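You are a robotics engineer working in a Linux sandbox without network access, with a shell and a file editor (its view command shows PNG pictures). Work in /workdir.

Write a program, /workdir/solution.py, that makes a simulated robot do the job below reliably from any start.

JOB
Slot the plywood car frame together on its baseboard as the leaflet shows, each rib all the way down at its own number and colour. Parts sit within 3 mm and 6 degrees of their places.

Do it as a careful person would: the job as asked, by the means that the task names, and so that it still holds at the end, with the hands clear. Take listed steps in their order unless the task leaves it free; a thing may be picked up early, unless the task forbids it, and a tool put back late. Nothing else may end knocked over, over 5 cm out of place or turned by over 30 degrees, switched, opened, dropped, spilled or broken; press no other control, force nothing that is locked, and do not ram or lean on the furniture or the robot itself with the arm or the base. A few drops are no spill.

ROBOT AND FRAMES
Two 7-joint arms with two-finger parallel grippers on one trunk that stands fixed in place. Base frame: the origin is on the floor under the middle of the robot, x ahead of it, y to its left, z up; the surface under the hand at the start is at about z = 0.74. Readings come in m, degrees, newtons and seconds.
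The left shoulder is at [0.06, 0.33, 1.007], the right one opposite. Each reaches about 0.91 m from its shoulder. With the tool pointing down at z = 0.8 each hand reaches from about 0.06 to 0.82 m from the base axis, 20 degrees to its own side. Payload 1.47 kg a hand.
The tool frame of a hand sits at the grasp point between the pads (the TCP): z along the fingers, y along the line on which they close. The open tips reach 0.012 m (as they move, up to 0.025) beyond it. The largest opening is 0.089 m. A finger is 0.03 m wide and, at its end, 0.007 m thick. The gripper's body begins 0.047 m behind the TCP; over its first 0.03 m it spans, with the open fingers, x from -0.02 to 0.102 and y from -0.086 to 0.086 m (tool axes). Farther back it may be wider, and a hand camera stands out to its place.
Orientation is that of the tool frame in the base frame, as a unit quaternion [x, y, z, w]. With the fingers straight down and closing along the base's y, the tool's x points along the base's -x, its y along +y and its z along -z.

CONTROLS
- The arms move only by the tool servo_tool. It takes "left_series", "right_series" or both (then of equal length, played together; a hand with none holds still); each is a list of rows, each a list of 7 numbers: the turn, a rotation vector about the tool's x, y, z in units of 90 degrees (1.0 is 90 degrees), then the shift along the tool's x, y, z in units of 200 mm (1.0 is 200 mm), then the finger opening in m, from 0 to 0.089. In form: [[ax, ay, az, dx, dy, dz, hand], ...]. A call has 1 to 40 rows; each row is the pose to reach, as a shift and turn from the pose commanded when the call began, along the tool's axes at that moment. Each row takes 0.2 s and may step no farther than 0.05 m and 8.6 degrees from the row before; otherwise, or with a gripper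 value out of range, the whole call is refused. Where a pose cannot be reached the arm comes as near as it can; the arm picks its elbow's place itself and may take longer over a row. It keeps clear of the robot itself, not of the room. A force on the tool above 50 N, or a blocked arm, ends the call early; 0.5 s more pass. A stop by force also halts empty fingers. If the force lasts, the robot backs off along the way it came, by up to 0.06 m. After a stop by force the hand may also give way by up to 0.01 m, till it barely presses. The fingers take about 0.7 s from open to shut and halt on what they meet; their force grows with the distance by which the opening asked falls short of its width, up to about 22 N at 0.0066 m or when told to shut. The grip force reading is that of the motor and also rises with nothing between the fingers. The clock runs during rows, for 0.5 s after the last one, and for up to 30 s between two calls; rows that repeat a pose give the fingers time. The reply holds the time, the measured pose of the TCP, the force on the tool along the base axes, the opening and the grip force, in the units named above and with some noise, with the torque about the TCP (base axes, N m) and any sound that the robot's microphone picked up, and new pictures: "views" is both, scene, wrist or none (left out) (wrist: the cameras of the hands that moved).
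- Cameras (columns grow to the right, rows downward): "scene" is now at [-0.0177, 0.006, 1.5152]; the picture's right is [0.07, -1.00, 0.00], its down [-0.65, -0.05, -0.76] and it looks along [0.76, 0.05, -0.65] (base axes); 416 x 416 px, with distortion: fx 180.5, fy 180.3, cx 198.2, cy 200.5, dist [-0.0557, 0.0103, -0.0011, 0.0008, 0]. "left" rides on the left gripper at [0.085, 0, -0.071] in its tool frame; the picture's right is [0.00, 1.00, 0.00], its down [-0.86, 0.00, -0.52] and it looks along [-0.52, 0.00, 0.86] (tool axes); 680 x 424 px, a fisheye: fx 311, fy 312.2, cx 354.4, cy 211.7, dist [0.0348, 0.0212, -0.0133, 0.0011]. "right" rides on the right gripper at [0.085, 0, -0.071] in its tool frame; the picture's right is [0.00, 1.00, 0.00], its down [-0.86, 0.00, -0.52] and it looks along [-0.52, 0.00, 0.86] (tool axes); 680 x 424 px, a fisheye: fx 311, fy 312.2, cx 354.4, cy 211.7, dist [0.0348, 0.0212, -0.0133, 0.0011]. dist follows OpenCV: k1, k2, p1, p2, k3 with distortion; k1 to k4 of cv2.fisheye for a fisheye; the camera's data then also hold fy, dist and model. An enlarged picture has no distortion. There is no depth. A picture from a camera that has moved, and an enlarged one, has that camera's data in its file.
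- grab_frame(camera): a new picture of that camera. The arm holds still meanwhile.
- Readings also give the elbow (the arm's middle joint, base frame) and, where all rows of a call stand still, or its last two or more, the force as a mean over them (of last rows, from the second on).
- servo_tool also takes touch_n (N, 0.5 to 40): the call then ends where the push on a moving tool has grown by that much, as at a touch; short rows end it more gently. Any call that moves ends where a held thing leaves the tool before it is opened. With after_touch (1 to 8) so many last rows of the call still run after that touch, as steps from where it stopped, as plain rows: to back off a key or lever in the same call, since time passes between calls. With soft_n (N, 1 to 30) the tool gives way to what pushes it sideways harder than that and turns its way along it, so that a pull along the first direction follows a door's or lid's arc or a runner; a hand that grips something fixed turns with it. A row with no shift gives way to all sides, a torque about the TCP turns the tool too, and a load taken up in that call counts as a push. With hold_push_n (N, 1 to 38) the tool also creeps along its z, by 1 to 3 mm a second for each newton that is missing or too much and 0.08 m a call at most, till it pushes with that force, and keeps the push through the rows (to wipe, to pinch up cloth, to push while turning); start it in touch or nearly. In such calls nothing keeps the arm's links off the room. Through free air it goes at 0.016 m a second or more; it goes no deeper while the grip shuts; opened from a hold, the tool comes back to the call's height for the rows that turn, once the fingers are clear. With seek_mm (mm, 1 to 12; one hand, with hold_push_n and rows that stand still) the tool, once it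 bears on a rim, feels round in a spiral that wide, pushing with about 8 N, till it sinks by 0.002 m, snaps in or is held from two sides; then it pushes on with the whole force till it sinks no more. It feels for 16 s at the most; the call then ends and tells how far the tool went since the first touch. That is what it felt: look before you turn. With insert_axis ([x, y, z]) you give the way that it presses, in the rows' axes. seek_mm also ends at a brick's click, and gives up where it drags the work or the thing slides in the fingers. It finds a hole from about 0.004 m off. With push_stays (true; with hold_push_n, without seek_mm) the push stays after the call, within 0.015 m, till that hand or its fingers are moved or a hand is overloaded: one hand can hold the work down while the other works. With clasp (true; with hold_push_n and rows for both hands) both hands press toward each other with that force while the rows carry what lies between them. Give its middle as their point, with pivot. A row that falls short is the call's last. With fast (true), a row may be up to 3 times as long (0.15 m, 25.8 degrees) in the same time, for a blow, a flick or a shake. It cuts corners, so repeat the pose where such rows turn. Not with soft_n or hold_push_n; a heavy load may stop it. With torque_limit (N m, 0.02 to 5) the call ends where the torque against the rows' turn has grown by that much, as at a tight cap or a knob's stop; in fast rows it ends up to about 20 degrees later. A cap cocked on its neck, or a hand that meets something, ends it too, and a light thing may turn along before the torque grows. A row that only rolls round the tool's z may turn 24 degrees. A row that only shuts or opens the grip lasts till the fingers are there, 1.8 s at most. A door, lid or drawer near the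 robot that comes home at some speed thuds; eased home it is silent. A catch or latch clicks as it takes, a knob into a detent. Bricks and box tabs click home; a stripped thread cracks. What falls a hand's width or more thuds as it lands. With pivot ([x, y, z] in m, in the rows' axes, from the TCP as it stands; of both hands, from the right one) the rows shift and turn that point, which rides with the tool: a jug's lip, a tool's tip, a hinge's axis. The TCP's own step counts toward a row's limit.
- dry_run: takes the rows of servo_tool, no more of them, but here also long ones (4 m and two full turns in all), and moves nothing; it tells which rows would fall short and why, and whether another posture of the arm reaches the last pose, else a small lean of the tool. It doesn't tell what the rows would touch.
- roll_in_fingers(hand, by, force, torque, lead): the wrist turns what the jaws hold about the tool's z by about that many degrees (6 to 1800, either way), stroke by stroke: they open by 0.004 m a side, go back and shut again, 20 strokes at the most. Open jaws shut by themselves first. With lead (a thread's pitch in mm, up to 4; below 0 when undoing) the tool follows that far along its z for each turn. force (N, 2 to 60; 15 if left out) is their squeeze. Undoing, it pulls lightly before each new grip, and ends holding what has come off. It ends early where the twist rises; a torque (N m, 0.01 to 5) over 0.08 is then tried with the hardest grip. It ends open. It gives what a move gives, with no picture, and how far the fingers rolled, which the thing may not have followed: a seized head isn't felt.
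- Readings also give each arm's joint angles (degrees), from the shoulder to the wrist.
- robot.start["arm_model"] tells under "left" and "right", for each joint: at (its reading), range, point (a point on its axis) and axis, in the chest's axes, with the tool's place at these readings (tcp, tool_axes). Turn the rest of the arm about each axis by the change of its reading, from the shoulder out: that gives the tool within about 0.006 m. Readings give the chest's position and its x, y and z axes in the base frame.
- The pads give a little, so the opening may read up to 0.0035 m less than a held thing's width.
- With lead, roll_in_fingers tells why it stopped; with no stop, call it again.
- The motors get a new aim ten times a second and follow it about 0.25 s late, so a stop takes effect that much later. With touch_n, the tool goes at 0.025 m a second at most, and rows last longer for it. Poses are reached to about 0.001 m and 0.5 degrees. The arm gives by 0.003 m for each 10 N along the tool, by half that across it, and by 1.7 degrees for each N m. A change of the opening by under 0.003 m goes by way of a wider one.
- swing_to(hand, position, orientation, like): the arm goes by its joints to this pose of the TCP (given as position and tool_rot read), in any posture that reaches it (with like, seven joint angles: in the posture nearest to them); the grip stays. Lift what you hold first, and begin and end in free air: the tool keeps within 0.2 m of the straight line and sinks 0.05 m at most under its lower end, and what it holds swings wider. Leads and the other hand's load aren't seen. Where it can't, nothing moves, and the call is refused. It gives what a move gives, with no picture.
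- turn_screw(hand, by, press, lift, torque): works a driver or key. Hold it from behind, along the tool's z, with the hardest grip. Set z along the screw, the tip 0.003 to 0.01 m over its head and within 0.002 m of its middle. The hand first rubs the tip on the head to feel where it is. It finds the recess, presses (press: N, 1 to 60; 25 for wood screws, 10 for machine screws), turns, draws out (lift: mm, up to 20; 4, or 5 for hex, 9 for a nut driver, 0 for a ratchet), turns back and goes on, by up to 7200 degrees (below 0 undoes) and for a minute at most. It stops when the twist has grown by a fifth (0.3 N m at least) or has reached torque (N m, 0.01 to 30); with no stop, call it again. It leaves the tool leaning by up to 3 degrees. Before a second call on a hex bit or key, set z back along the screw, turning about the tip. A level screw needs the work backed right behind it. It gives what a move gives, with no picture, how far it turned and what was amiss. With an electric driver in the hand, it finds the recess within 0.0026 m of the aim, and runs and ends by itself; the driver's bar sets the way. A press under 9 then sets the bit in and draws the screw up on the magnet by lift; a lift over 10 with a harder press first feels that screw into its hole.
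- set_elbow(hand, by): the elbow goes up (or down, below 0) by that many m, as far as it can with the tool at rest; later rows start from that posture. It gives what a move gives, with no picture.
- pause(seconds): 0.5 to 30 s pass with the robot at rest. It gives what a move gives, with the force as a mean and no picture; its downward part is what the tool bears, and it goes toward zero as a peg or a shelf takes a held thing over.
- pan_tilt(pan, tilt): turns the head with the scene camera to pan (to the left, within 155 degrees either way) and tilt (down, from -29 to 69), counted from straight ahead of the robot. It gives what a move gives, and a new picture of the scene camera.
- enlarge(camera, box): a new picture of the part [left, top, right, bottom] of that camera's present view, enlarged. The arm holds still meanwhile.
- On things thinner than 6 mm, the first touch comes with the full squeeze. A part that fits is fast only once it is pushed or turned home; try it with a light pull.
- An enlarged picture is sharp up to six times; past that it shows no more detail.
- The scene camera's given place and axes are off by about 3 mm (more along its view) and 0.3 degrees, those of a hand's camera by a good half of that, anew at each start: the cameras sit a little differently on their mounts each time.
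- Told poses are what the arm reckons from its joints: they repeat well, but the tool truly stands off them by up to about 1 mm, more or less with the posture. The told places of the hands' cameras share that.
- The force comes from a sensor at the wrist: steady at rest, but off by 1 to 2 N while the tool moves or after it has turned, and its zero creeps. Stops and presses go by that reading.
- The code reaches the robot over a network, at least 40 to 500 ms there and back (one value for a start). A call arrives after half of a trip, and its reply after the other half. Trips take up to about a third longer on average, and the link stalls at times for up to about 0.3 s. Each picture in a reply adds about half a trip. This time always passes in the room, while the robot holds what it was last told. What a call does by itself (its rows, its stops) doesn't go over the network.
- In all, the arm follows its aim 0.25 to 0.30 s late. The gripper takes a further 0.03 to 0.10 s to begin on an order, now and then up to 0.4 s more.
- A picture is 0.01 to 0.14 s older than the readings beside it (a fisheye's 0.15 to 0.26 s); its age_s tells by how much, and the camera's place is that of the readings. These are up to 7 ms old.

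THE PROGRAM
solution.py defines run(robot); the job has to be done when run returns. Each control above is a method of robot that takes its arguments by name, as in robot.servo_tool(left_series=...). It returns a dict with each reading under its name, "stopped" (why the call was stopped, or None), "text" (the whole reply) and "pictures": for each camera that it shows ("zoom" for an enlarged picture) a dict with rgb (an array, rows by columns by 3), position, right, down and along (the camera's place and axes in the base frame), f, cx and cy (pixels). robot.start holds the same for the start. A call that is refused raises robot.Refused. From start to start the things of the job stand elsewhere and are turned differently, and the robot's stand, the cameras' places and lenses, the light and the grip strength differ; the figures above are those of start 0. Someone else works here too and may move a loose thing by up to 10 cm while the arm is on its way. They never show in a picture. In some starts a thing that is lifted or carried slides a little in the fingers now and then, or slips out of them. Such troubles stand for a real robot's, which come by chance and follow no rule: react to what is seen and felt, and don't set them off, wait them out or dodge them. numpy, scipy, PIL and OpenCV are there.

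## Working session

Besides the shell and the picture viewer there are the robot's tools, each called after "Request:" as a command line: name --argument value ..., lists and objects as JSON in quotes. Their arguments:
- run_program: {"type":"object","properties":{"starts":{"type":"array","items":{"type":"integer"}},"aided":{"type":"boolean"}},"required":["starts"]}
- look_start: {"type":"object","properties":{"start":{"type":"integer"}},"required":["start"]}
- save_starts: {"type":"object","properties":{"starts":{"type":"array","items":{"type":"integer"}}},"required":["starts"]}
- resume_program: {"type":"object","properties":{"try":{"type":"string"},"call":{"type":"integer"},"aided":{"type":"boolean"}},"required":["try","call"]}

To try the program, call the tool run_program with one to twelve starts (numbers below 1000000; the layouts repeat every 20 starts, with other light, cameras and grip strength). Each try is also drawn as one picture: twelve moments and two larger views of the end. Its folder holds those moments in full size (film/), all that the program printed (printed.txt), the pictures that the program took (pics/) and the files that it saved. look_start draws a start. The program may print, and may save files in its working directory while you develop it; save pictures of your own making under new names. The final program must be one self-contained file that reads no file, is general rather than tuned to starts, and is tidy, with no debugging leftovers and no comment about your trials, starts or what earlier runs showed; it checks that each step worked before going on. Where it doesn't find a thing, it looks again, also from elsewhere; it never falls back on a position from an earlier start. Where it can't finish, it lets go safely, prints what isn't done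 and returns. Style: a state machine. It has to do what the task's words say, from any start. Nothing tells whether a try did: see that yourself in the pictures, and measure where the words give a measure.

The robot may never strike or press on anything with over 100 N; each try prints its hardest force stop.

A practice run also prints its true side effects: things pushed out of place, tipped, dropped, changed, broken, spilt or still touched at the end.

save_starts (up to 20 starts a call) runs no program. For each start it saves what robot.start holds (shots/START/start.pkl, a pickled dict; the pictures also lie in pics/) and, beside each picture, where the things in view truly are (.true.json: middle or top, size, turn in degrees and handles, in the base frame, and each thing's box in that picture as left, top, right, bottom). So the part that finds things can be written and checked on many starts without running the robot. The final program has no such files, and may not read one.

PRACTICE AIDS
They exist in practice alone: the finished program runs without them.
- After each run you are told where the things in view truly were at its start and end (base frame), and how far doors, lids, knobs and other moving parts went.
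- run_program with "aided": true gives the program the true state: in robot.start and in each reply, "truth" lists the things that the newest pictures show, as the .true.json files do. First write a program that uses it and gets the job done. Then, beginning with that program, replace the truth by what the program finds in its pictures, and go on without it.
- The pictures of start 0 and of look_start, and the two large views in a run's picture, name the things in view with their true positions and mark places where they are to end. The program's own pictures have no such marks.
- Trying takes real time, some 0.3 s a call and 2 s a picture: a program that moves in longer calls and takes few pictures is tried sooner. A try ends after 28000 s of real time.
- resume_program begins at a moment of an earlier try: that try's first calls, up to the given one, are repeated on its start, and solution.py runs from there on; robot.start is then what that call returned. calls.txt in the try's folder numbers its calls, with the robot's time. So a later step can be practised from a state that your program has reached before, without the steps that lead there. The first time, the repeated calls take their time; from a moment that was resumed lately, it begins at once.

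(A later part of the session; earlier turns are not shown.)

```bash
cd /workdir && cat src/fit.py src/find.py
```

```text
# ---------------------------------------------------------------- fitting outlines to pictures

class Outline:
    """The edges of a body that a view should show."""

    def __init__(self, view, body, bodies):
        self.view, self.body = view, body
        points, along, first, second, into_first, into_second, looks = np.split(body.shape.edges, 7, axis=1)
        sight = unit(apply(inv(body.pose), view.pose[:3, 3]) - points)
        facing = np.c_[(sight * first).sum(1), (sight * second).sum(1)]
        shown = facing > 0.0
        shown[:, 0] &= (facing[:, 0] > GRAZING) | ~shown[:, 1]
        shown[:, 1] &= (facing[:, 1] > GRAZING) | ~shown[:, 0]
        look = looks[np.arange(len(looks)), shown @ (1, 2) - 1].astype(int)
        keep = (facing.max(1) > GRAZING) & (look >= 0) & (np.abs((sight * along).sum(1)) < 0.95)
        keep[keep] = view.sees(apply(body.pose, points[keep]), bodies, body)
        self.points, self.along, self.look = points[keep], along[keep], look[keep]
        self.inward = np.where(shown[:, :1], into_first, into_second)[keep]
        self.found = self.weight = None

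    def linearise(self):
        """The edges' pixels, their normals in the picture, and how those move with the points."""
        turn, points = self.body.pose[:3, :3], apply(self.body.pose, self.points)
        pixels = self.view.project(points + np.vstack([np.zeros(3), np.eye(3)])[:, None] * 1e-5)
        slope = np.moveaxis(pixels[1:] - pixels[0], 0, -1) / 1e-5
        along = np.einsum("nij,nj->ni", slope, self.along @ turn.T)
        normals = unit(np.c_[-along[:, 1], along[:, 0]])
        slope = np.einsum("ni,nij->nj", normals, slope)
        sign = np.where((slope * (self.inward @ turn.T)).sum(1) < 0, -1.0, 1.0)[:, None]
        return pixels[0], normals * sign, slope * sign

    def search(self, reach):
        """Looks for each edge within that distance, across it."""
        pixels, normals, slope = self.linearise()
        step = np.maximum(np.linalg.norm(slope, axis=1) * reach / 10, 0.45)
        offsets = np.arange(-14, 15)
        line = pixels[:, None] + (step[:, None] * offsets)[..., None] * normals[:, None]
        sideways = np.c_[-normals[:, 1], normals[:, 0]][:, None] * 0.8
        colours = (self.view.sample(line + sideways) + self.view.sample(line - sideways)) / 2
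        kernel = np.arange(-4, 5) * np.exp(-np.arange(-4, 5) ** 2 / 3.4)
        change = np.lib.stride_tricks.sliding_window_view(colours, 9, axis=1) @ (2 * kernel / np.abs(kernel).sum())
        change /= colours.mean(1, keepdims=True) + 15.0
        look = EDGE_LOOKS[self.look]
        strength = (change * look[:, None, :3]).sum(2) + np.linalg.norm(change, axis=2) * look[:, 3:] / 1.7
        left, middle, right = strength[:, :-2], strength[:, 1:-1], strength[:, 2:]
        peak = (middle > left) & (middle >= right) & (middle > FAINTEST_EDGE)
        merit = np.where(peak, np.sqrt(np.abs(middle)) * np.exp(-(offsets[5:-5] / 9.0) ** 2), 0.0)
        rows, best = np.arange(len(merit)), merit.argmax(1)
        left, middle, right = left[rows, best], middle[rows, best], right[rows, best]
        shift = offsets[5 + best] + np.clip(0.5 * (right - left) / np.maximum(2 * middle - left - right, 1e-9), -1, 1)
        self.found = pixels + (shift * step)[:, None] * normals
        self.weight = np.where(peak[rows, best] & self.view.shows(self.found), np.minimum(middle / 0.2, 1.0), 0.0)

    def misfit(self):
        """How far the found edges lie from the outline in pixels, the pixels per metre, and the slopes."""
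        pixels, normals, slope = self.linearise()
        return ((self.found - pixels) * normals).sum(1), np.linalg.norm(slope, axis=1), slope


class Loose:
    """A body or camera whose pose is to be fitted: how far it may be off along and about its own axes."""

    def __init__(self, thing, shift_mm, turn_deg, pivot=(0.0, 0.0, 0.0)):
        self.thing, self.pivot = thing, pose(pivot)
        self.spread = np.r_[np.multiply(shift_mm, np.ones(3)) * MM, np.radians(turn_deg) * np.ones(3)] + 1e-7
        self.expected = thing.pose @ self.pivot

    def drift(self):
        change = inv(self.expected) @ self.thing.pose @ self.pivot
        return np.r_[change[:3, 3], turn_of(change)]

    def slopes(self, outline, slope):
        """How the outline's edges move across themselves with each of the six freedoms."""
        if self.thing is outline.body:
            frame, sign = self.thing.pose @ self.pivot, 1.0
        elif self.thing is outline.view.camera:
            frame, sign = outline.view.pose, -1.0
        else:
            return np.zeros((len(slope), 6))
        slope = sign * slope @ frame[:3, :3]
        return np.c_[slope, np.cross(apply(inv(frame) @ outline.body.pose, outline.points), slope)]


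def fit(views, targets, loose, bodies, reaches=(4.0, 2.5, 1.5, 1.0)):
    """Moves the loose things till the targets' edges lie on the edges in the views.

    Returns for each target the share of its edges that were found in place.
    """
    prior = np.concatenate([item.spread for item in loose]) ** -2
    for turn, reach in enumerate(reaches):
        if turn % 2 == 0:
            outlines = [Outline(view, body, bodies) for view in views for body in targets]
            outlines = [outline for outline in outlines if len(outline.points)]
        for outline in outlines:
            outline.search(reach * MM)
        for softness in (0.6, 0.35, 0.2):
            normal, pull = np.diag(prior), -prior * np.concatenate([item.drift() for item in loose])
            for outline in outlines:
                error, scale, slope = outline.misfit()
                noise = np.hypot(0.7, scale * 0.25 * MM)
                weight = outline.weight / (1 + (error / np.maximum(scale * reach * MM * softness, 0.5)) ** 2) ** 2
                slopes = np.hstack([item.slopes(outline, slope) for item in loose])
                normal += slopes.T @ (slopes * (weight / noise ** 2)[:, None])
                pull += slopes.T @ (error * weight / noise ** 2)
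            for item, step in zip(loose, np.linalg.solve(normal, pull).reshape(-1, 6)):
                item.thing.pose = item.thing.pose @ item.pivot @ pose(step[:3], step[3:]) @ inv(item.pivot)
    results = []
    for body in targets:
        hits = [np.zeros(0)]
        for outline in (outline for outline in outlines if outline.body is body):
            error, scale, _ = outline.misfit()
            hits.append((outline.weight > 0) & (np.abs(error) < np.maximum(0.9, scale * 0.5 * MM)))
        hits = np.concatenate(hits)
        results.append(hits.sum() / (len(hits) + 5))
    fit.outlines = outlines
    return results
# ---------------------------------------------------------------- searching pictures

def poses_of(positions, turns):
    poses = np.tile(np.eye(4), (len(positions), 1, 1))
    poses[:, :3, :3], poses[:, :3, 3] = Rotation.from_rotvec(turns).as_matrix(), positions
    return poses


def carried(poses, points):
    """The points of a shape at each of many poses."""
    return points @ poses[:, :3, :3].transpose(0, 2, 1) + poses[:, None, :3, 3]


def likeness(shape, poses, views):
    """How well the colours in the views fit the shape at each of the poses."""
    points, normals = carried(poses, shape.patches[:, :3]), shape.patches[:, 3:6] @ poses[:, :3, :3].transpose(0, 2, 1)
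    total = np.zeros(len(poses))
    for view in views:
        facing = (unit(view.pose[:3, 3] - points) * normals).sum(2)
        total += (np.clip(3 * facing, 0, 1) * view.rate(points, shape.patches[:, 6].astype(int))) @ shape.patches[:, 7]
    return total / shape.patches[:, 7].sum()


def has_room(body, poses, bodies):
    """Which poses keep the body out of the table and of the other bodies."""
    points = carried(poses, body.shape.patches[:, :3])
    inside = points[..., 2] < TABLE_TOP - 4 * MM
    for other in (other for other in bodies if other is not body):
        inside |= other.distance(points) < MM
    return inside.mean(1) < 0.3


def climb(shape, poses, views, shift_mm, turn_deg, pivot, tries=60):
    """Improves each pose by trials round it, ever closer. Returns the poses, the best one first."""
    chance = np.random.default_rng(0)
    pivot = pose(pivot)
    rows, best = np.arange(len(poses)) * tries, np.zeros((len(poses), 6))
    for scale in (1.2, 1.0, 0.7, 0.5, 0.3, 0.2):
        steps = chance.normal(0.0, scale, (len(poses) * tries, 6)) * (chance.random((len(poses) * tries, 6)) < 0.6)
        steps[rows] = 0.0
        steps += np.repeat(best, tries, axis=0)
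        trials = (np.repeat(poses, tries, axis=0) @ pivot
                  @ poses_of(steps[:, :3] * shift_mm * MM, steps[:, 3:] * np.radians(turn_deg)) @ inv(pivot))
        scores = likeness(shape, trials, views) - 0.002 * (steps ** 2).sum(1)
        winners = rows + scores.reshape(-1, tries).argmax(1)
        best = steps[winners]
    return trials[winners[np.argsort(-scores[winners])]]


def spots(surface, heights, views, count):
    """The places at those heights over the table that look most like that surface."""
    grid = np.stack(np.meshgrid(*(np.arange(*span, 4 * MM) for span in WORK_AREA), heights), -1).reshape(-1, 3)
    votes = sum(view.rate(grid, list(SURFACES).index(surface)) for view in views)
    best, found = grid[np.argsort(-votes)[:3000]], []
    while len(best) and len(found) < count:
        found.append(best[0])
        best = best[np.linalg.norm(best - best[0], axis=1) > 10 * MM]
    return np.array(found)


def pinned(mark, places, turns):
    """Poses that put a mark of a shape at each of the places, with each of the turns."""
    return poses_of(np.repeat(places, len(turns), axis=0), np.tile(turns, (len(places), 1))) @ pose(-mark)


def standing_poses(shape, height, views):
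    """Likely poses of a shape that stands level with its origin at that height."""
    turns = np.radians(np.arange(0, 360, 4))[:, None] * UP
    return np.vstack([pinned(mark, spots(surface, [height + mark[2]], views, 25), turns)
                      for surface, mark in shape.marks])


def fallen_poses(shape, views):
    """Likely poses of a shape that may lie or lean in any way."""
    turns = Rotation.random(3000 // len(shape.marks), random_state=0).as_rotvec()
    places = spots(shape.marks[0][0], np.arange(TABLE_TOP + 4 * MM, TABLE_TOP + 0.14, 5 * MM), views, 25)
    return np.vstack([pinned(mark, places, turns) for _, mark in shape.marks])


def settle(body, views, bodies, shift_mm, turn_deg, about_foot=False):
    """Corrects a body's pose by up to a few times those amounts. Returns how well it then fits the views."""
    pivot = UP * (0.0 if about_foot else body.shape.high[2])
    loose = Loose(body, shift_mm, turn_deg, pivot)
    body.pose = climb(body.shape, body.pose[None], views, shift_mm, turn_deg, pivot, tries=200)[0]
    return fit(views, [body], [loose], bodies)[0]


def wrong_colour(body, views, bodies):
    """Whether another colour shows on the patches that should show the body's own."""
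    patches = body.shape.patches[body.shape.patches[:, 6] < len(COLOURS)]
    points, normals = apply(body.pose, patches[:, :3]), patches[:, 3:6] @ body.pose[:3, :3].T
    votes = 0
    for view in views:
        seen = ((unit(view.pose[:3, 3] - points) * normals).sum(1) > 0.4) & view.sees(points, bodies, body)
        rates = view.rate(points[seen], np.arange(len(COLOURS))[:, None])
        votes += np.where(rates.argmax(0) == patches[seen, 6], 1, -1) @ (rates.max(0) > FAINTEST_MARK)
    return votes < 0


def guesses(body, poses, views, bodies, shift_mm, turn_deg):
    """The few poses, from many, at which the colours in the views fit the body best."""
    shape = body.shape
    scores = np.concatenate([likeness(shape, poses[k:k + 5000], views) for k in range(0, len(poses), 5000)])
    poses = poses[np.argsort(-scores)[:2000]]
    poses = unlike(shape, poses[has_room(body, poses, bodies)], 40)
    if len(poses):
        poses = climb(shape, poses, views, shift_mm, turn_deg, UP * shape.high[2])
    return unlike(shape, poses, 6)


def find(body, poses, views, bodies, shift_mm, turn_deg):
    """Puts the body at the best of many poses, if that fits the views well. Returns whether it did."""
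    before, results = body.pose, []
    bodies = [other for other in bodies if other is not body] + [body]
    for place in guesses(body, poses, views, bodies, shift_mm, turn_deg):
        body.pose = place
        share = settle(body, views, bodies, np.multiply(shift_mm, 0.5) + 0.5, np.multiply(turn_deg, 0.5) + 0.1)
        if share > GOOD_FIT and has_room(body, body.pose[None], bodies)[0] and not wrong_colour(body, views, bodies):
            results.append((share * likeness(body.shape, body.pose[None], views)[0], body.pose))
    body.pose = max(results, key=lambda result: result[0])[1] if results else before
    return bool(results)


def unlike(shape, poses, count):
    """The first so many poses that differ clearly from all before them."""
    ends = carried(poses, np.array([shape.low, shape.high]))
    left, kept = np.arange(len(poses)), []
    while len(left) and len(kept) < count:
        kept.append(left[0])
        left = left[np.linalg.norm(ends[left] - ends[left[0]], axis=2).max(1) > 12 * MM]
    return poses[kept]
```

```bash
cd /workdir && cat src/parts.py src/grips.py
```

```text
# ---------------------------------------------------------------- parts

class Part(Body):
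    """A piece of the frame.

    seat is its pose on the baseboard. Coming down, it meets its slots at the height entry over that, and it can
    catch on an edge down to the height catch. turns are the turns that leave it looking the same, and holders
    the places along it where it stands between blocks.
    """

    def __init__(self, name, shape, seat, entry):
        super().__init__(shape)
        self.name, self.seat, self.entry = name, seat, entry

    def ways_round(self, board):
        """The poses that put the part where it is, the one nearest to its seat's bearing first."""
        seat = board.pose @ self.seat
        return sorted((self.pose @ turn for turn in self.turns), key=lambda place: gap(place, seat)[1])

    def is_seated(self, board):
        distance, angle = gap(self.ways_round(board)[0], board.pose @ self.seat)
        return distance < 2.2 * MM and angle < 5.0

    def lowest(self, place):
        return apply(place, self.shape.skin)[:, 2].min()

    def over_all(self, tool, grip):
        """The tool pose, raised or lowered so that the hand and the part in that grip pass over everything."""
        return raised(tool, CARRY_HEIGHT - min(self.lowest(tool @ inv(grip.tool)), tool[2, 3] - 30 * MM))


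class Profile(Part):
    catch, turns, holders = GROOVE_DEPTH, (np.eye(4),), (-110 * MM, 110 * MM)

    def __init__(self, name, groove):
        super().__init__(f"{name} side profile", plywood(profile_outline(), 5 * MM),
                         level(groove, 0.0, -GROOVE_DEPTH, -math.pi / 2), GROOVE_DEPTH)


class Rib(Part):
    catch, turns, holders = 16.5 * MM, (np.eye(4), level(0.0, 0.0, 0.0, math.pi)), (0.0,)

    def __init__(self, colour, station):
        mouth = max(z for x, z in profile_outline() if abs(x + station) < PLY)
        super().__init__(f"{colour} rib", plywood(rib_outline(colour), 3 * MM, colour), level(0.0, station, 0.0),
                         mouth - GROOVE_DEPTH)


class Seated(Body):
    """A part that is in its place, and so moves with the baseboard."""

    def __init__(self, part, board):
        self.part, self.board = part, board
        super().__init__(part.shape, board.pose @ part.seat)

    @property
    def pose(self):
        return self.board.pose @ self.on_board

    @pose.setter
    def pose(self, place):
        self.on_board = inv(self.board.pose) @ place

    def offset(self):
        """How far its middle is from where it belongs, along the baseboard's axes."""
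        return apply(self.on_board, self.shape.middle) - apply(self.part.seat, self.shape.middle)


def kit_parts():
    """The parts in the leaflet's order."""
    return [Profile("first", -GROOVE_X), Profile("second", GROOVE_X), *map(Rib, COLOURS, STATIONS)]
# ---------------------------------------------------------------- choosing a grip

class Grip:
    """A way to hold a part: the tool's pose in the part's frame, and the part's width between the pads."""

    def __init__(self, tool, width=PLY):
        self.tool, self.width = tool, width
        self.opening = min(8 * MM + 1.16 * width, OPEN_WIDE)


def face_grips(shape, offset, yaw_deg, lean_deg, up=UP):
    """Grips on the faces, at that offset from the middle of the side that is up; the deepest first."""
    frame = pose(turn=ACROSS * math.atan2(up[0], up[2]))
    frame[:3, 3] = shape.middle
    skin = apply(inv(frame), shape.skin)
    top = skin[np.abs(skin[:, 0] - offset) < 8 * MM, 2]
    return [Grip(frame @ pointing_down((offset, 0.0, top.max() + rise * MM), yaw_deg, lean_deg))
            for rise in range(-5, 17) if len(top)]


def pinches(shape):
    """The places where the pads can clamp a shape by its rim, the surest first: (middle, way across, width)."""
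    facets = [(spread(a, b, MM), normal) for a, b, _, normal in shape.sides()]
    points = np.vstack([points for points, _ in facets])
    normals = np.vstack([np.tile(normal, (len(points), 1)) for points, normal in facets])
    found = []
    for angle, shift in product(np.radians(np.arange(-90, 90, 5)), np.arange(-0.12, 0.12, 4 * MM)):
        way, side = pose(turn=ACROSS * angle)[:3, :3].T[[2, 0]]
        under = np.abs((points - shape.middle) @ side - shift) < 16 * MM
        heights = (points[under] - shape.middle) @ way
        if not under.any() or np.ptp(heights) > OPEN_WIDE - 8 * MM:
            continue
        high, low = heights > heights.max() - 0.4 * MM, heights < heights.min() + 0.4 * MM
        lines = unit(points[under][high, None] - points[under][low])
        square = np.minimum((lines * normals[under][high, None]).sum(2), -(lines * normals[under][low]).sum(2))
        slant = math.degrees(math.acos(min(square.max(), 1.0)))
        if slant < STEEPEST_PINCH:
            middle = shape.middle + side * shift + way * (heights.max() + heights.min()) / 2
            found.append((slant + 200 * abs(shift) + 500 * np.ptp(heights), middle, way, np.ptp(heights)))
    return [pinch[1:] for pinch in sorted(found, key=lambda pinch: pinch[0])]


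def rim_grips(shape, up):
    """Grips across the rim of a shape that lies on a face. Each is a list, the deepest first."""
    down = -ACROSS * np.sign(up[1])
    for (middle, way, width), sense in product(pinches(shape), (1, -1)):
        tool = pose(middle)
        tool[:3, :3] = np.column_stack([np.cross(sense * way, down), sense * way, down])
        yield [Grip(tool @ pose(UP * (PLY / 2 + beyond * MM - fingertip(width))), width) for beyond in range(8, -2, -1)]


# How a part goes from one hand to the other: its pose in mid-air, the arm that takes it, that arm's grip,
# and the turn from the part's frame to the frame in which that grip is given.
Relay = namedtuple("Relay", "meeting taker grip turn")


class Planner:
    """Finds out how a part can get from where it is to its seat."""

    def __init__(self, part, board, obstacles, mid_air):
        self.part, self.board, self.obstacles, self.mid_air = part, board, obstacles, mid_air
        self.seat = board.pose @ part.seat
        self.floor = max(TABLE_TOP, min(MAT_TOP, part.lowest(part.pose))) - 0.6 * MM

    def direct(self, arms):
        """(arm, pose of the part, grip, None) for a hand that takes the part by its crown and seats it, or None."""
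        for place, arm in product(self.part.ways_round(self.board), arms):
            for grip in self.crown_grips(arm, [place, self.seat], range(-30, 51, 5)):
                return arm, place, grip, None
        return None

    def relayed(self, arms):
        """(arm, pose of the part, grip, relay) for a hand that takes the part as it lies and passes it on, or None."""
        place = self.part.pose
        takes = {arm: list(self.crown_grips(arm, [self.seat], range(-20, 41, 10))) for arm in arms}
        for given in filter(None, (self.deepest(grips, [place]) for grips in self.any_grips())):
            hand = hand_at(given.tool, given.opening)
            for giver, taker in (arms, arms[::-1]):
                for taken, turn in product(takes[taker] if self.reaches(giver, place, given, 0.0) else (), self.part.turns):
                    if apart(hand, hand_at(turn @ taken.tool, OPEN_TO_TAKE_OVER), 6 * MM):
                        meeting = self.meeting(giver, given.tool, taker, turn @ taken.tool)
                        if meeting is not None:
                            return giver, place, given, Relay(meeting, taker, taken, turn)
        return None

    def crown_grips(self, arm, places, leans):
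        """The grips on the crown that the arm can use at all the places; the most central and upright first."""
        yaw = 0 if self.seat[:3, 0] @ (self.seat[:3, 3] - arm.shoulder) > 0 else 180
        choices = product(np.array([0, 12, -12, 24, -24, 32, -32]) * MM, leans, SPARE_REACH)
        grips = {}
        for offset, lean, spare in sorted(choices, key=lambda c: abs(c[1]) + (2 * abs(c[0]) - 0.8 * c[2]) / MM):
            if (offset, lean) not in grips:
                grips[offset, lean] = self.deepest(face_grips(self.part.shape, offset, yaw, lean), places)
            grip = grips[offset, lean]
            if grip is not None and all(self.reaches(arm, place, grip, spare) for place in places):
                grips[offset, lean] = None
                yield grip

    def any_grips(self):
        """All ways to take the part from above, as it stands or lies."""
        shape, up = self.part.shape, self.part.pose[2, :3]
        if abs(up[1]) < 0.85:
            for offset, lean, yaw in product((0, 20, -20, 40, -40, 55, -55), (0, 20, -20, 40, -40), (0, 180)):
                yield face_grips(shape, offset * MM, yaw, lean, up)
        if abs(up[1]) > 0.5:
            yield from rim_grips(shape, up)

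    def deepest(self, grips, places):
        """The first of the grips that has room at all the places, if the last one has."""
        if grips and all(self.has_room(place, grips[-1]) for place in places):
            return next(grip for grip in grips if all(self.has_room(place, grip) for place in places))
        return None

    def has_room(self, place, grip):
        tool = place @ grip.tool
        hand = hand_at(tool, grip.opening + (2 * MM if place is self.seat else 0.0))
        lowest = min(body.skin[:, 2].min() for body in hand + hand_at(tool, grip.width))
        return (tool[2, 2] < -0.45 and lowest > self.floor
                and apart(hand, self.obstacles + [Body(self.part.shape, place)], 2 * MM))

    def reaches(self, arm, place, grip, spare):
        tool = place @ grip.tool
        return arm.reaches(tool, arm.farther(self.part.over_all(tool, grip), spare))

    def meeting(self, giver, given, taker, taken):
        """A pose of the part in mid-air that both tools reach, each from its own side, or None."""
        across = unit(taken[:3, 2] - given[:3, 2]) * giver.outward
        up = -taken[:3, 2] - given[:3, 2] + 0.01 * given[:3, 0]
        along = unit(np.cross(across, up))
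        square = np.eye(4)
        square[:3, :3] = along, across, np.cross(along, across)
        square = square @ pose(-(given[:3, 3] + taken[:3, 3]) / 2)
        for yaw, pitch in product(np.radians([0, 25, -25, 50, -50]), np.radians([0, -25, 25])):
            place = pose(self.mid_air, UP * yaw) @ pose(turn=ACROSS * pitch) @ square
            if all(arm.reaches(place @ tool, backed_off(place @ tool, 0.1))
                   for arm, tool in ((giver, given), (taker, taken))):
                return place
        return None
```

```bash
cd /workdir && cat src/job.py
```

```text
# ---------------------------------------------------------------- the job

class Job:
    """The state machine. Each state is a method that returns the next state."""

    def __init__(self, robot):
        self.robot = robot
        self.arms = [Arm(robot, "left"), Arm(robot, "right")]
        self.head = robot.start["pictures"]["scene"]
        self.head_camera = Camera(self.head)
        self.board = Body(baseboard())
        self.holders = []
        self.todo, self.done = kit_parts(), []
        self.grip = self.relay = self.taken_from = None
        self.holding = False
        self.tries = 0  # for the part in work
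        self.misses = 0  # at seating it

    def run(self):
        state = self.survey
        while state is not None:
            try:
                state = state()
            except (Trouble, self.robot.Refused) as trouble:
                print(f"Trouble: {trouble}.")
                state = self.recover
            except Stuck as reason:
                self.give_up(reason)
                state = None

    # ------------------------------------------------------------ states

    def survey(self):
        """Finds the baseboard, checks the cameras' mounts against it, and finds the parts."""
        pictures = self.robot.start["pictures"]
        views = [View(pictures[arm.side], arm.camera) for arm in self.arms] + [View(self.head, self.head_camera)]
        if (self.tries or not self.find_board(views)) and not self.find_board(self.look_everywhere()):
            raise Stuck("the baseboard was not found")
        for arm in self.arms:
            self.park(arm)
        views = []
        for arm in self.arms:
            views += self.calibrate(arm)
        likely = []
        for part in self.todo:  # rough poses of all come first, since the parts hide one another
            poses = standing_poses(part.shape, MAT_TOP, views)
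            likely.append(guesses(part, poses, views, self.bodies, (6, 2, 0), (0, 0, 2)))
            part.pose = next(iter(likely[-1]), None)
        for part, poses in zip(self.todo, likely):
            if part.pose is not None and not find(part, poses, views, self.bodies, (3, 1, 0), (0, 0, 1)):
                part.pose = None
        first, second = self.todo[:2]
        if first.pose is not None and second.pose is not None and first.pose[1, 3] < second.pose[1, 3]:
            first.pose, second.pose = second.pose, first.pose
        view = self.look_from_head(0.45)
        fit([view], self.bodies, [Loose(view.camera, (3, 3, 4), 0.3)], self.bodies, (10, 8, 6, 4, 3, 2))
        self.head_camera = view.camera
        self.holders = [Body(block(*HOLDER_MM), part.pose @ pose(ALONG * x))
                        for part in self.todo if part.pose is not None for x in part.holders]
        return self.locate

    def locate(self):
        """Measures the next part from beside it and from over it."""
        part = self.part
        self.count_try()
        if part.pose is None:
            return self.search
        arm = self.plan_grasp()
        over = self.over(part.pose @ self.grip.tool)
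        views = []
        for place in (self.beside(over), over):
            arm.travel(place, self.grip.opening)
            views.append(self.look(arm))
        expected, sunk = part.pose, MAT_TOP - part.lowest(part.pose)
        if abs(sunk) < 4 * MM and part.pose[2, 2] > 0.99:
            part.pose = raised(part.pose, sunk)
            share = settle(part, views, self.bodies, (3, 3, 0.1), (3, 0.4, 1.5))
        else:
            share = settle(part, views, self.bodies, (2, 2, 2), (2, 1.5, 1.5))
        if share < GOOD_FIT or wrong_colour(part, views, self.bodies):
            part.pose = expected
            return self.search
        return self.verify if part.is_seated(self.board) else self.grasp

    def search(self):
        """Looks for a part that was moved or has fallen: first where it last was, then everywhere."""
        part = self.part
        for look in ([self.look_round] if part.pose is not None else []) + [self.look_everywhere]:
            views = look()
            poses = [standing_poses(part.shape, MAT_TOP, views), fallen_poses(part.shape, views)]
            if find(part, np.vstack(poses), views, self.bodies, (5, 4, 4), (6, 6, 6)):
                return self.locate
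        raise Stuck(f"the {part.name} was not found")

    def grasp(self):
        part, arm = self.part, self.arm
        if self.plan_grasp() is not arm:
            return self.locate
        arm.travel(self.over(part.pose @ self.grip.tool), self.grip.opening)
        self.take(arm, self.grip)
        self.holding, self.taken_from = True, arm.aim @ inv(self.grip.tool)
        return self.straighten if part.is_seated(self.board) else self.lift

    def lift(self):
        """Draws the part out and lifts it straight up."""
        out = backed_off(self.arm.aim, 14 * MM)
        self.arm.move(out, raised(self.part.over_all(out, self.grip), -LIFT_SLACK), self.carrying(out),
                      stride=LIFT_STRIDE)
        self.check_held()
        return self.carry

    def carry(self):
        if self.relay is not None:
            self.convey(self.relay.meeting @ self.grip.tool)
            return self.hand_over
        self.convey(self.carrying(self.seated_tool()))
        return self.align

    def hand_over(self):
        """Passes the part to the other hand, which takes it by its crown."""
        part, giver = self.part, self.arm
        meeting, taker, grip, turn = self.relay
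        self.check_held()
        try:
            taker.move(taker.within_reach(at_height(taker.aim, MID_AIR_HEIGHT)), opening=OPEN_TO_TAKE_OVER)
            taker.swing(backed_off(meeting @ turn @ grip.tool, 0.1))
            self.measure_held([self.look(giver), self.look(taker)], ((3, 3, 3), (3, 3, 3)), ((6, 6, 6), (9, 9, 9)))
            part.pose = part.pose @ turn
            self.take(taker, grip)
            self.arm, self.grip, self.relay = taker, grip, None
            self.taken_from = placed(self.board.pose @ part.seat,
                                     apply(self.taken_from, part.shape.middle) * (1.0, 1.0, 0.0) + UP * MAT_TOP)
        finally:
            self.idle.grip(OPEN_WIDE if self.idle is giver else OPEN_TO_TAKE_OVER)
            self.idle.move(backed_off(self.idle.aim, 0.1), stride=LIFT_STRIDE)
            self.park(self.idle)
        return self.carry

    def align(self):
        """Measures the held part against the frame and brings it over its slots."""
        part, arm = self.part, self.arm
        for _ in range(4):
            self.check_held()
            views = [self.look(arm), self.look_from_head()]
            if not self.measure_frame(views):
                return self.follow_board
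            self.measure_held(views, ((1.2, 0.6, 4), (0.1, 0.8, 0.1)), ((6, 0.6, 8), (0.1, 6, 0.1)))
            hover = raised(self.seated_tool(), part.entry + HOVER)
            distance, angle = gap(arm.pose, hover)
            arm.move(at_height(hover, max(hover[2, 3], arm.aim[2, 3])), hover, stride=LIFT_STRIDE)
            if distance < 6 * MM and angle < 1.5:
                return self.insert
        raise Trouble(f"the {part.name} did not come to rest over its slots")

    def follow_board(self):
        """Finds the baseboard anew, with the part held high."""
        arm = self.arm
        self.count_try()
        views = [self.look_from_head(0.45)]
        high = self.carrying(arm.aim)
        for place in (high, self.beside(high)):
            arm.move(place, stride=CARRY_STRIDE)
            views.append(self.look(arm))
        if not self.find_board(views) and not self.find_board(views + [self.look(self.idle)]):
            raise Stuck("the baseboard was not found again")
        self.park(self.idle)
        return self.carry

    def insert(self):
        """Pushes the part down till it bears on something; if that is too early, draws it out again."""
        part, arm = self.part, self.arm
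        home, hover = self.seated_tool(), arm.aim
        arm.feel([(raised(home, -6 * MM), PUSH_STRIDE)], PUSHES[self.misses][0])
        self.check_held()
        if arm.pose[2, 3] - home[2, 3] < 0.55 * part.catch:
            return self.release
        arm.move(hover, stride=LIFT_STRIDE)
        raise Trouble(f"the {part.name} did not go into its slots")

    def straighten(self):
        """Shifts the seated rib along itself, which draws the side profiles upright."""
        arm = self.arm
        for _ in range(5):
            if not self.measure_frame([self.look(arm)]) or abs(self.profile_offset()[0]) < MOST_LEAN / 3:
                break
            arm.feel([(moved(arm.aim, -0.5 * self.profile_offset()[0] * self.board.pose[:3, 0]), PUSH_STRIDE)],
                     LIGHT_TOUCH)
        return self.release

    def release(self):
        self.let_go()
        self.part.pose = self.board.pose @ self.part.seat
        return self.verify

    def verify(self):
        """Looks whether the part is all the way down in its place, and the frame upright."""
        part, arm = self.part, self.arm
        arm.travel(self.beside(at_height(arm.aim, max(arm.aim[2, 3], LOOK_HEIGHT))))
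        views = [self.look(arm), self.look_from_head()]
        if not self.measure_frame(views) or settle(part, views, self.bodies, (2, 2, 3), (2, 1.5, 1)) < GOOD_FIT:
            self.count_try()
            return self.search
        if not part.is_seated(self.board):
            self.misses = min(self.misses + 1, len(PUSHES) - 1)
            return self.locate
        if isinstance(part, Rib) and abs(self.profile_offset()[0]) > MOST_LEAN and self.tries < MOST_TRIES / 2:
            self.count_try()
            return self.grasp
        print(f"The {part.name} is in its place.")
        self.done.append(Seated(self.todo.pop(0), self.board))
        self.tries = self.misses = 0
        return self.locate if self.todo else self.finish

    def recover(self):
        """After a step that failed: goes on with a part that is still held, or looks for it."""
        self.count_try()
        arm = self.arm
        if not self.holders or not self.todo:
            return self.survey if self.todo else self.finish
        arm.grip(arm.opening)
        if self.holding and arm.width > PLY / 2:
            self.misses = (self.misses + 1) % len(PUSHES)
            return self.carry if self.misses else self.put_back
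        if self.holding:
            self.part.pose = at_height(arm.pose @ inv(self.grip.tool), MAT_TOP)
        self.let_go()
        return self.search

    def put_back(self):
        """Returns the held part to where it came from, so that it can be taken anew."""
        down = self.taken_from @ self.grip.tool
        self.convey(self.carrying(down))
        self.arm.feel([(raised(self.part.over_all(down, self.grip), -LIFT_SLACK), FEEL_STRIDE), (down, FEEL_STRIDE)],
                      LIGHT_TOUCH)
        self.let_go()
        self.part.pose = self.taken_from
        return self.search

    def finish(self):
        for arm in self.arms:
            self.park(arm)
        print("The frame is complete.")

    def give_up(self, reason):
        """Puts a held part back where it came from, takes the hands away and tells what is left."""
        try:
            if self.holding:
                self.put_back()
            for arm in self.arms if self.board.pose is not None else ():
                self.park(arm)
        except (Trouble, self.robot.Refused) as trouble:
            print(f"Trouble: {trouble}.")
        left = ", ".join(part.name for part in self.todo) or "nothing"
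        print(f"Not finished, because {reason}. Not in place: {left}.")

    # ------------------------------------------------------------ bookkeeping

    @property
    def part(self):
        return self.todo[0]

    @property
    def idle(self):
        return self.arms[self.arm is self.arms[0]]

    @property
    def bodies(self):
        return [body for body in [self.board] + self.done + self.todo if body.pose is not None]

    @property
    def profiles(self):
        return [body for body in self.done if isinstance(body.part, Profile)]

    @property
    def mid_air(self):
        x, y = self.board.pose[:2, 3]
        return np.array([max(x - 0.1, 0.42), y, MID_AIR_HEIGHT])

    def levelled_board(self):
        return level(*self.board.pose[:2, 3], BOARD_TOP, yaw_of(self.board.pose))

    def profile_offset(self):
        return np.mean([profile.offset() for profile in self.profiles], axis=0)

    def count_try(self):
        self.tries += 1
        if self.tries > MOST_TRIES:
            raise Stuck("too many tries have failed")

    def check_held(self):
        if self.arm.width < PLY / 2:
            raise Trouble(f"the {self.part.name} has slipped out of the fingers")

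    # ------------------------------------------------------------ looking

    def look(self, arm):
        """A picture from that hand, once it has come to rest."""
        arm.read(self.robot.pause(seconds=0.5))
        picture = self.robot.grab_frame(camera=arm.side)["pictures"][arm.side]
        return View(picture, arm.camera, arm.hand() + self.arms[arm is self.arms[0]].bodies())

    def look_from_head(self, reach=0.27):
        """An enlarged picture from the head that shows that much all round the baseboard's middle."""
        whole, middle = View(self.head, self.head_camera), self.board.pose[:3, 3] + UP * 0.04
        half = reach * self.head["f"] / np.linalg.norm(middle - whole.pose[:3, 3])
        u, v = np.clip(whole.project(middle[None])[0], half, np.array(whole.rgb.shape[1::-1]) - half)
        box = [int(side) for side in (u - half, v - half, u + half, v + half)]
        picture = self.robot.enlarge(camera="scene", box=box)["pictures"]["zoom"]
        return View(picture, copy.copy(self.head_camera), self.arms[0].bodies() + self.arms[1].bodies())

    def look_from(self, arm, x, y, yaw_deg):
        """A picture from over that place. The yaw is that of the left hand, and mirrored for the right."""
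        arm.travel(arm.within_reach(pointing_down((x, y, SWING_HEIGHT), yaw_deg * arm.outward)))
        return self.look(arm)

    def look_round(self):
        """Pictures from round the place where the part last was."""
        x, y = self.part.pose[:2, 3]
        arm = self.take_turn(self.arms_by_side(y)[0])
        return [self.look_from(arm, x + dx, y + dy * arm.outward, yaw)
                for dx, dy, yaw in ((-0.02, 0.07, 0), (-0.02, -0.07, 0), (0.03, 0.0, -90), (-0.02, 0.02, -135))]

    def look_everywhere(self):
        """Pictures of the whole table, from each hand in turn."""
        x, y = (0.5, 0.0) if self.board.pose is None else self.board.pose[:2, 3]
        views = []
        for arm in self.arms:
            self.take_turn(arm)
            views += [self.look_from(arm, x + dx, y + dy * arm.outward, yaw)
                      for dx, dy, yaw in ((0.1, 0.36, -135), (0.05, 0.05, -135), (-0.05, 0.08, 0), (-0.05, 0.32, 0))]
        return views

    def calibrate(self, arm):
        """Fits a hand camera's mount and white to the baseboard, seen from three sides. Returns the views."""
        x, y = self.board.pose[:2, 3]
        views = [self.look_from(arm, x + dx, y + dy * arm.outward, yaw) for dx, dy, yaw in
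                 ((0.08, 0.33, -135), (0.05, 0.06, -135), (0.0, 0.1, 0), (0.02, 0.24, 30))]
        self.park(arm)
        self.board.pose = self.levelled_board()
        loose = [Loose(self.board, (10, 10, 0.5), (0.05, 0.05, 2)), Loose(arm.camera, (1.8, 1.8, 2.8), 0.2)]
        if fit(views, [self.board], loose, [self.board], (8, 6, 4, 2.5, 1.5, 1.0))[0] < GOOD_FIT:
            raise Trouble("the baseboard is not where it was")
        points = apply(self.board.pose, [(x, station, 0.0) for x in (-0.055, 0.0, 0.06) for station in STATIONS])
        arm.camera.white = np.median(np.vstack([view.sample(view.project(points)[None])[0][view.sees(points, [])]
                                                for view in views]), axis=0)
        return views

    def find_board(self, views):
        poses = standing_poses(self.board.shape, BOARD_TOP, views)
        return find(self.board, poses, views, self.done, (5, 5, 0), (0, 0, 2))

    def measure_frame(self, views):
        """Corrects the baseboard and the profiles from a hand's view, and with them the place of the head's."""
        if self.holding:
            self.part.pose = self.arm.pose @ inv(self.grip.tool)
        expected = self.board.pose = self.levelled_board()
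        if settle(self.board, views[:1], self.bodies, (2.5, 2.5, 0.4), (0.03, 0.03, 0.7)) < GOOD_FIT:
            self.board.pose = expected
            return False
        for profile in self.profiles:
            profile.on_board = profile.part.seat
            settle(profile, views[:1], self.bodies, (0.8, 0.2, 0.4), (1.5, 0.03, 0.05), about_foot=True)
        for view in views[1:]:
            fit([view], [self.board] + self.done, [Loose(view.camera, 2, 0.15)], self.bodies)
        return True

    def measure_held(self, views, *spreads):
        """Corrects the grip from pictures of the held part, allowing it one spread after the other."""
        part, arm = self.part, self.arm
        self.check_held()
        part.pose = arm.pose @ inv(self.grip.tool)
        if not any(settle(part, views, self.bodies, *spread) > GOOD_FIT for spread in spreads):
            raise Trouble(f"the {part.name} is not in the fingers as expected")
        self.grip.tool = inv(part.pose) @ arm.pose

    # ------------------------------------------------------------ moving

    def arms_by_side(self, y):
        return self.arms if y > self.board.pose[1, 3] else self.arms[::-1]

    def take_turn(self, arm):
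        """Gives the work to that arm, with the other out of its way."""
        if arm is not self.arm:
            self.park(self.arm)
            self.arm = arm
        return arm

    def park(self, arm):
        x, y = (0.5, 0.0) if self.board.pose is None else self.board.pose[:2, 3]
        arm.travel(arm.within_reach(pointing_down((max(x - 0.02, 0.5), y + 0.35 * arm.outward, SWING_HEIGHT), 0)))

    def over(self, tool):
        """The pose over everything from which the hand comes down to that tool pose."""
        back = backed_off(tool, 0.06)
        return self.arm.within_reach(at_height(back, max(back[2, 3], LOOK_HEIGHT)))

    def beside(self, tool):
        """A pose from which the camera sees the face of a part that lies under that tool pose."""
        way = unit(tool[:3, 1] * (1.0, 1.0, 0.0))
        return self.arm.within_reach(moved(tool, way * math.copysign(0.07, way @ (self.arm.shoulder - tool[:3, 3]))))

    def carrying(self, tool):
        return self.arm.within_reach(self.part.over_all(tool, self.grip))

    def seated_tool(self):
        """The tool's pose with the held part in its place. A rib follows the slots in the profiles."""
        shift = np.zeros(3)
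        if isinstance(self.part, Rib):
            shift[1] = self.profile_offset()[1]
        shift[0] = PUSHES[self.misses][1]
        return self.board.pose @ pose(shift) @ self.part.seat @ self.grip.tool

    def convey(self, target):
        """Takes the held part over everything to that tool pose; a wide turn is made in mid-air."""
        arm = self.arm
        up = max(arm.aim, self.carrying(arm.aim), key=lambda tool: tool[2, 3])
        if gap(up, target)[1] > 40:
            arm.move(up, arm.within_reach(placed(up, self.mid_air)), stride=CARRY_STRIDE)
            arm.swing(placed(target, self.mid_air))
            up = arm.aim
        arm.move(up, target, stride=CARRY_STRIDE)

    def take(self, arm, grip):
        """Comes down on the part and closes the fingers on it."""
        part = self.part
        tool = part.pose @ grip.tool
        touched = arm.feel([(backed_off(tool, 0.04), FEEL_STRIDE), (tool, FEEL_STRIDE)], LIGHT_TOUCH)
        if touched and gap(arm.pose, tool)[0] > 5 * MM:
            raise Trouble(f"the hand met something on its way to the {part.name}")
        arm.grip(0.0)
        if abs(arm.width - grip.width) > 2 * MM + 0.1 * grip.width:
            raise Trouble(f"the fingers did not close on the {part.name}")
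        off = inv(tool) @ arm.pose  # the pads draw the part into their middle, but don't shift it along them
        grip.tool = grip.tool @ pose(off[:3, 3] * (1.0, 0.0, 1.0), turn_of(off) * ACROSS)

    def let_go(self):
        arm = self.arm
        arm.grip(max(arm.opening, OPEN_TO_RELEASE, self.grip.opening if self.grip else 0.0))
        self.holding = False
        if arm.aim[2, 3] < LOOK_HEIGHT:
            back = backed_off(arm.aim, 0.04)
            arm.move(back, at_height(back, max(back[2, 3], LOOK_HEIGHT)), stride=CARRY_STRIDE)

    def plan_grasp(self):
        """Chooses the arm and the grip for the part as it stands or lies. Returns the arm."""
        part = self.part
        obstacles = [body for body in self.bodies if body is not part] + self.holders
        planner, arms = Planner(part, self.board, obstacles, self.mid_air), self.arms_by_side(part.pose[1, 3])
        plan = planner.direct(arms) or planner.relayed(arms)
        if plan is None:
            raise Stuck(f"no hand can get at the {part.name}")
        arm, part.pose, self.grip, self.relay = plan
        return self.take_turn(arm)


def run(robot):
    Job(robot).run()
```

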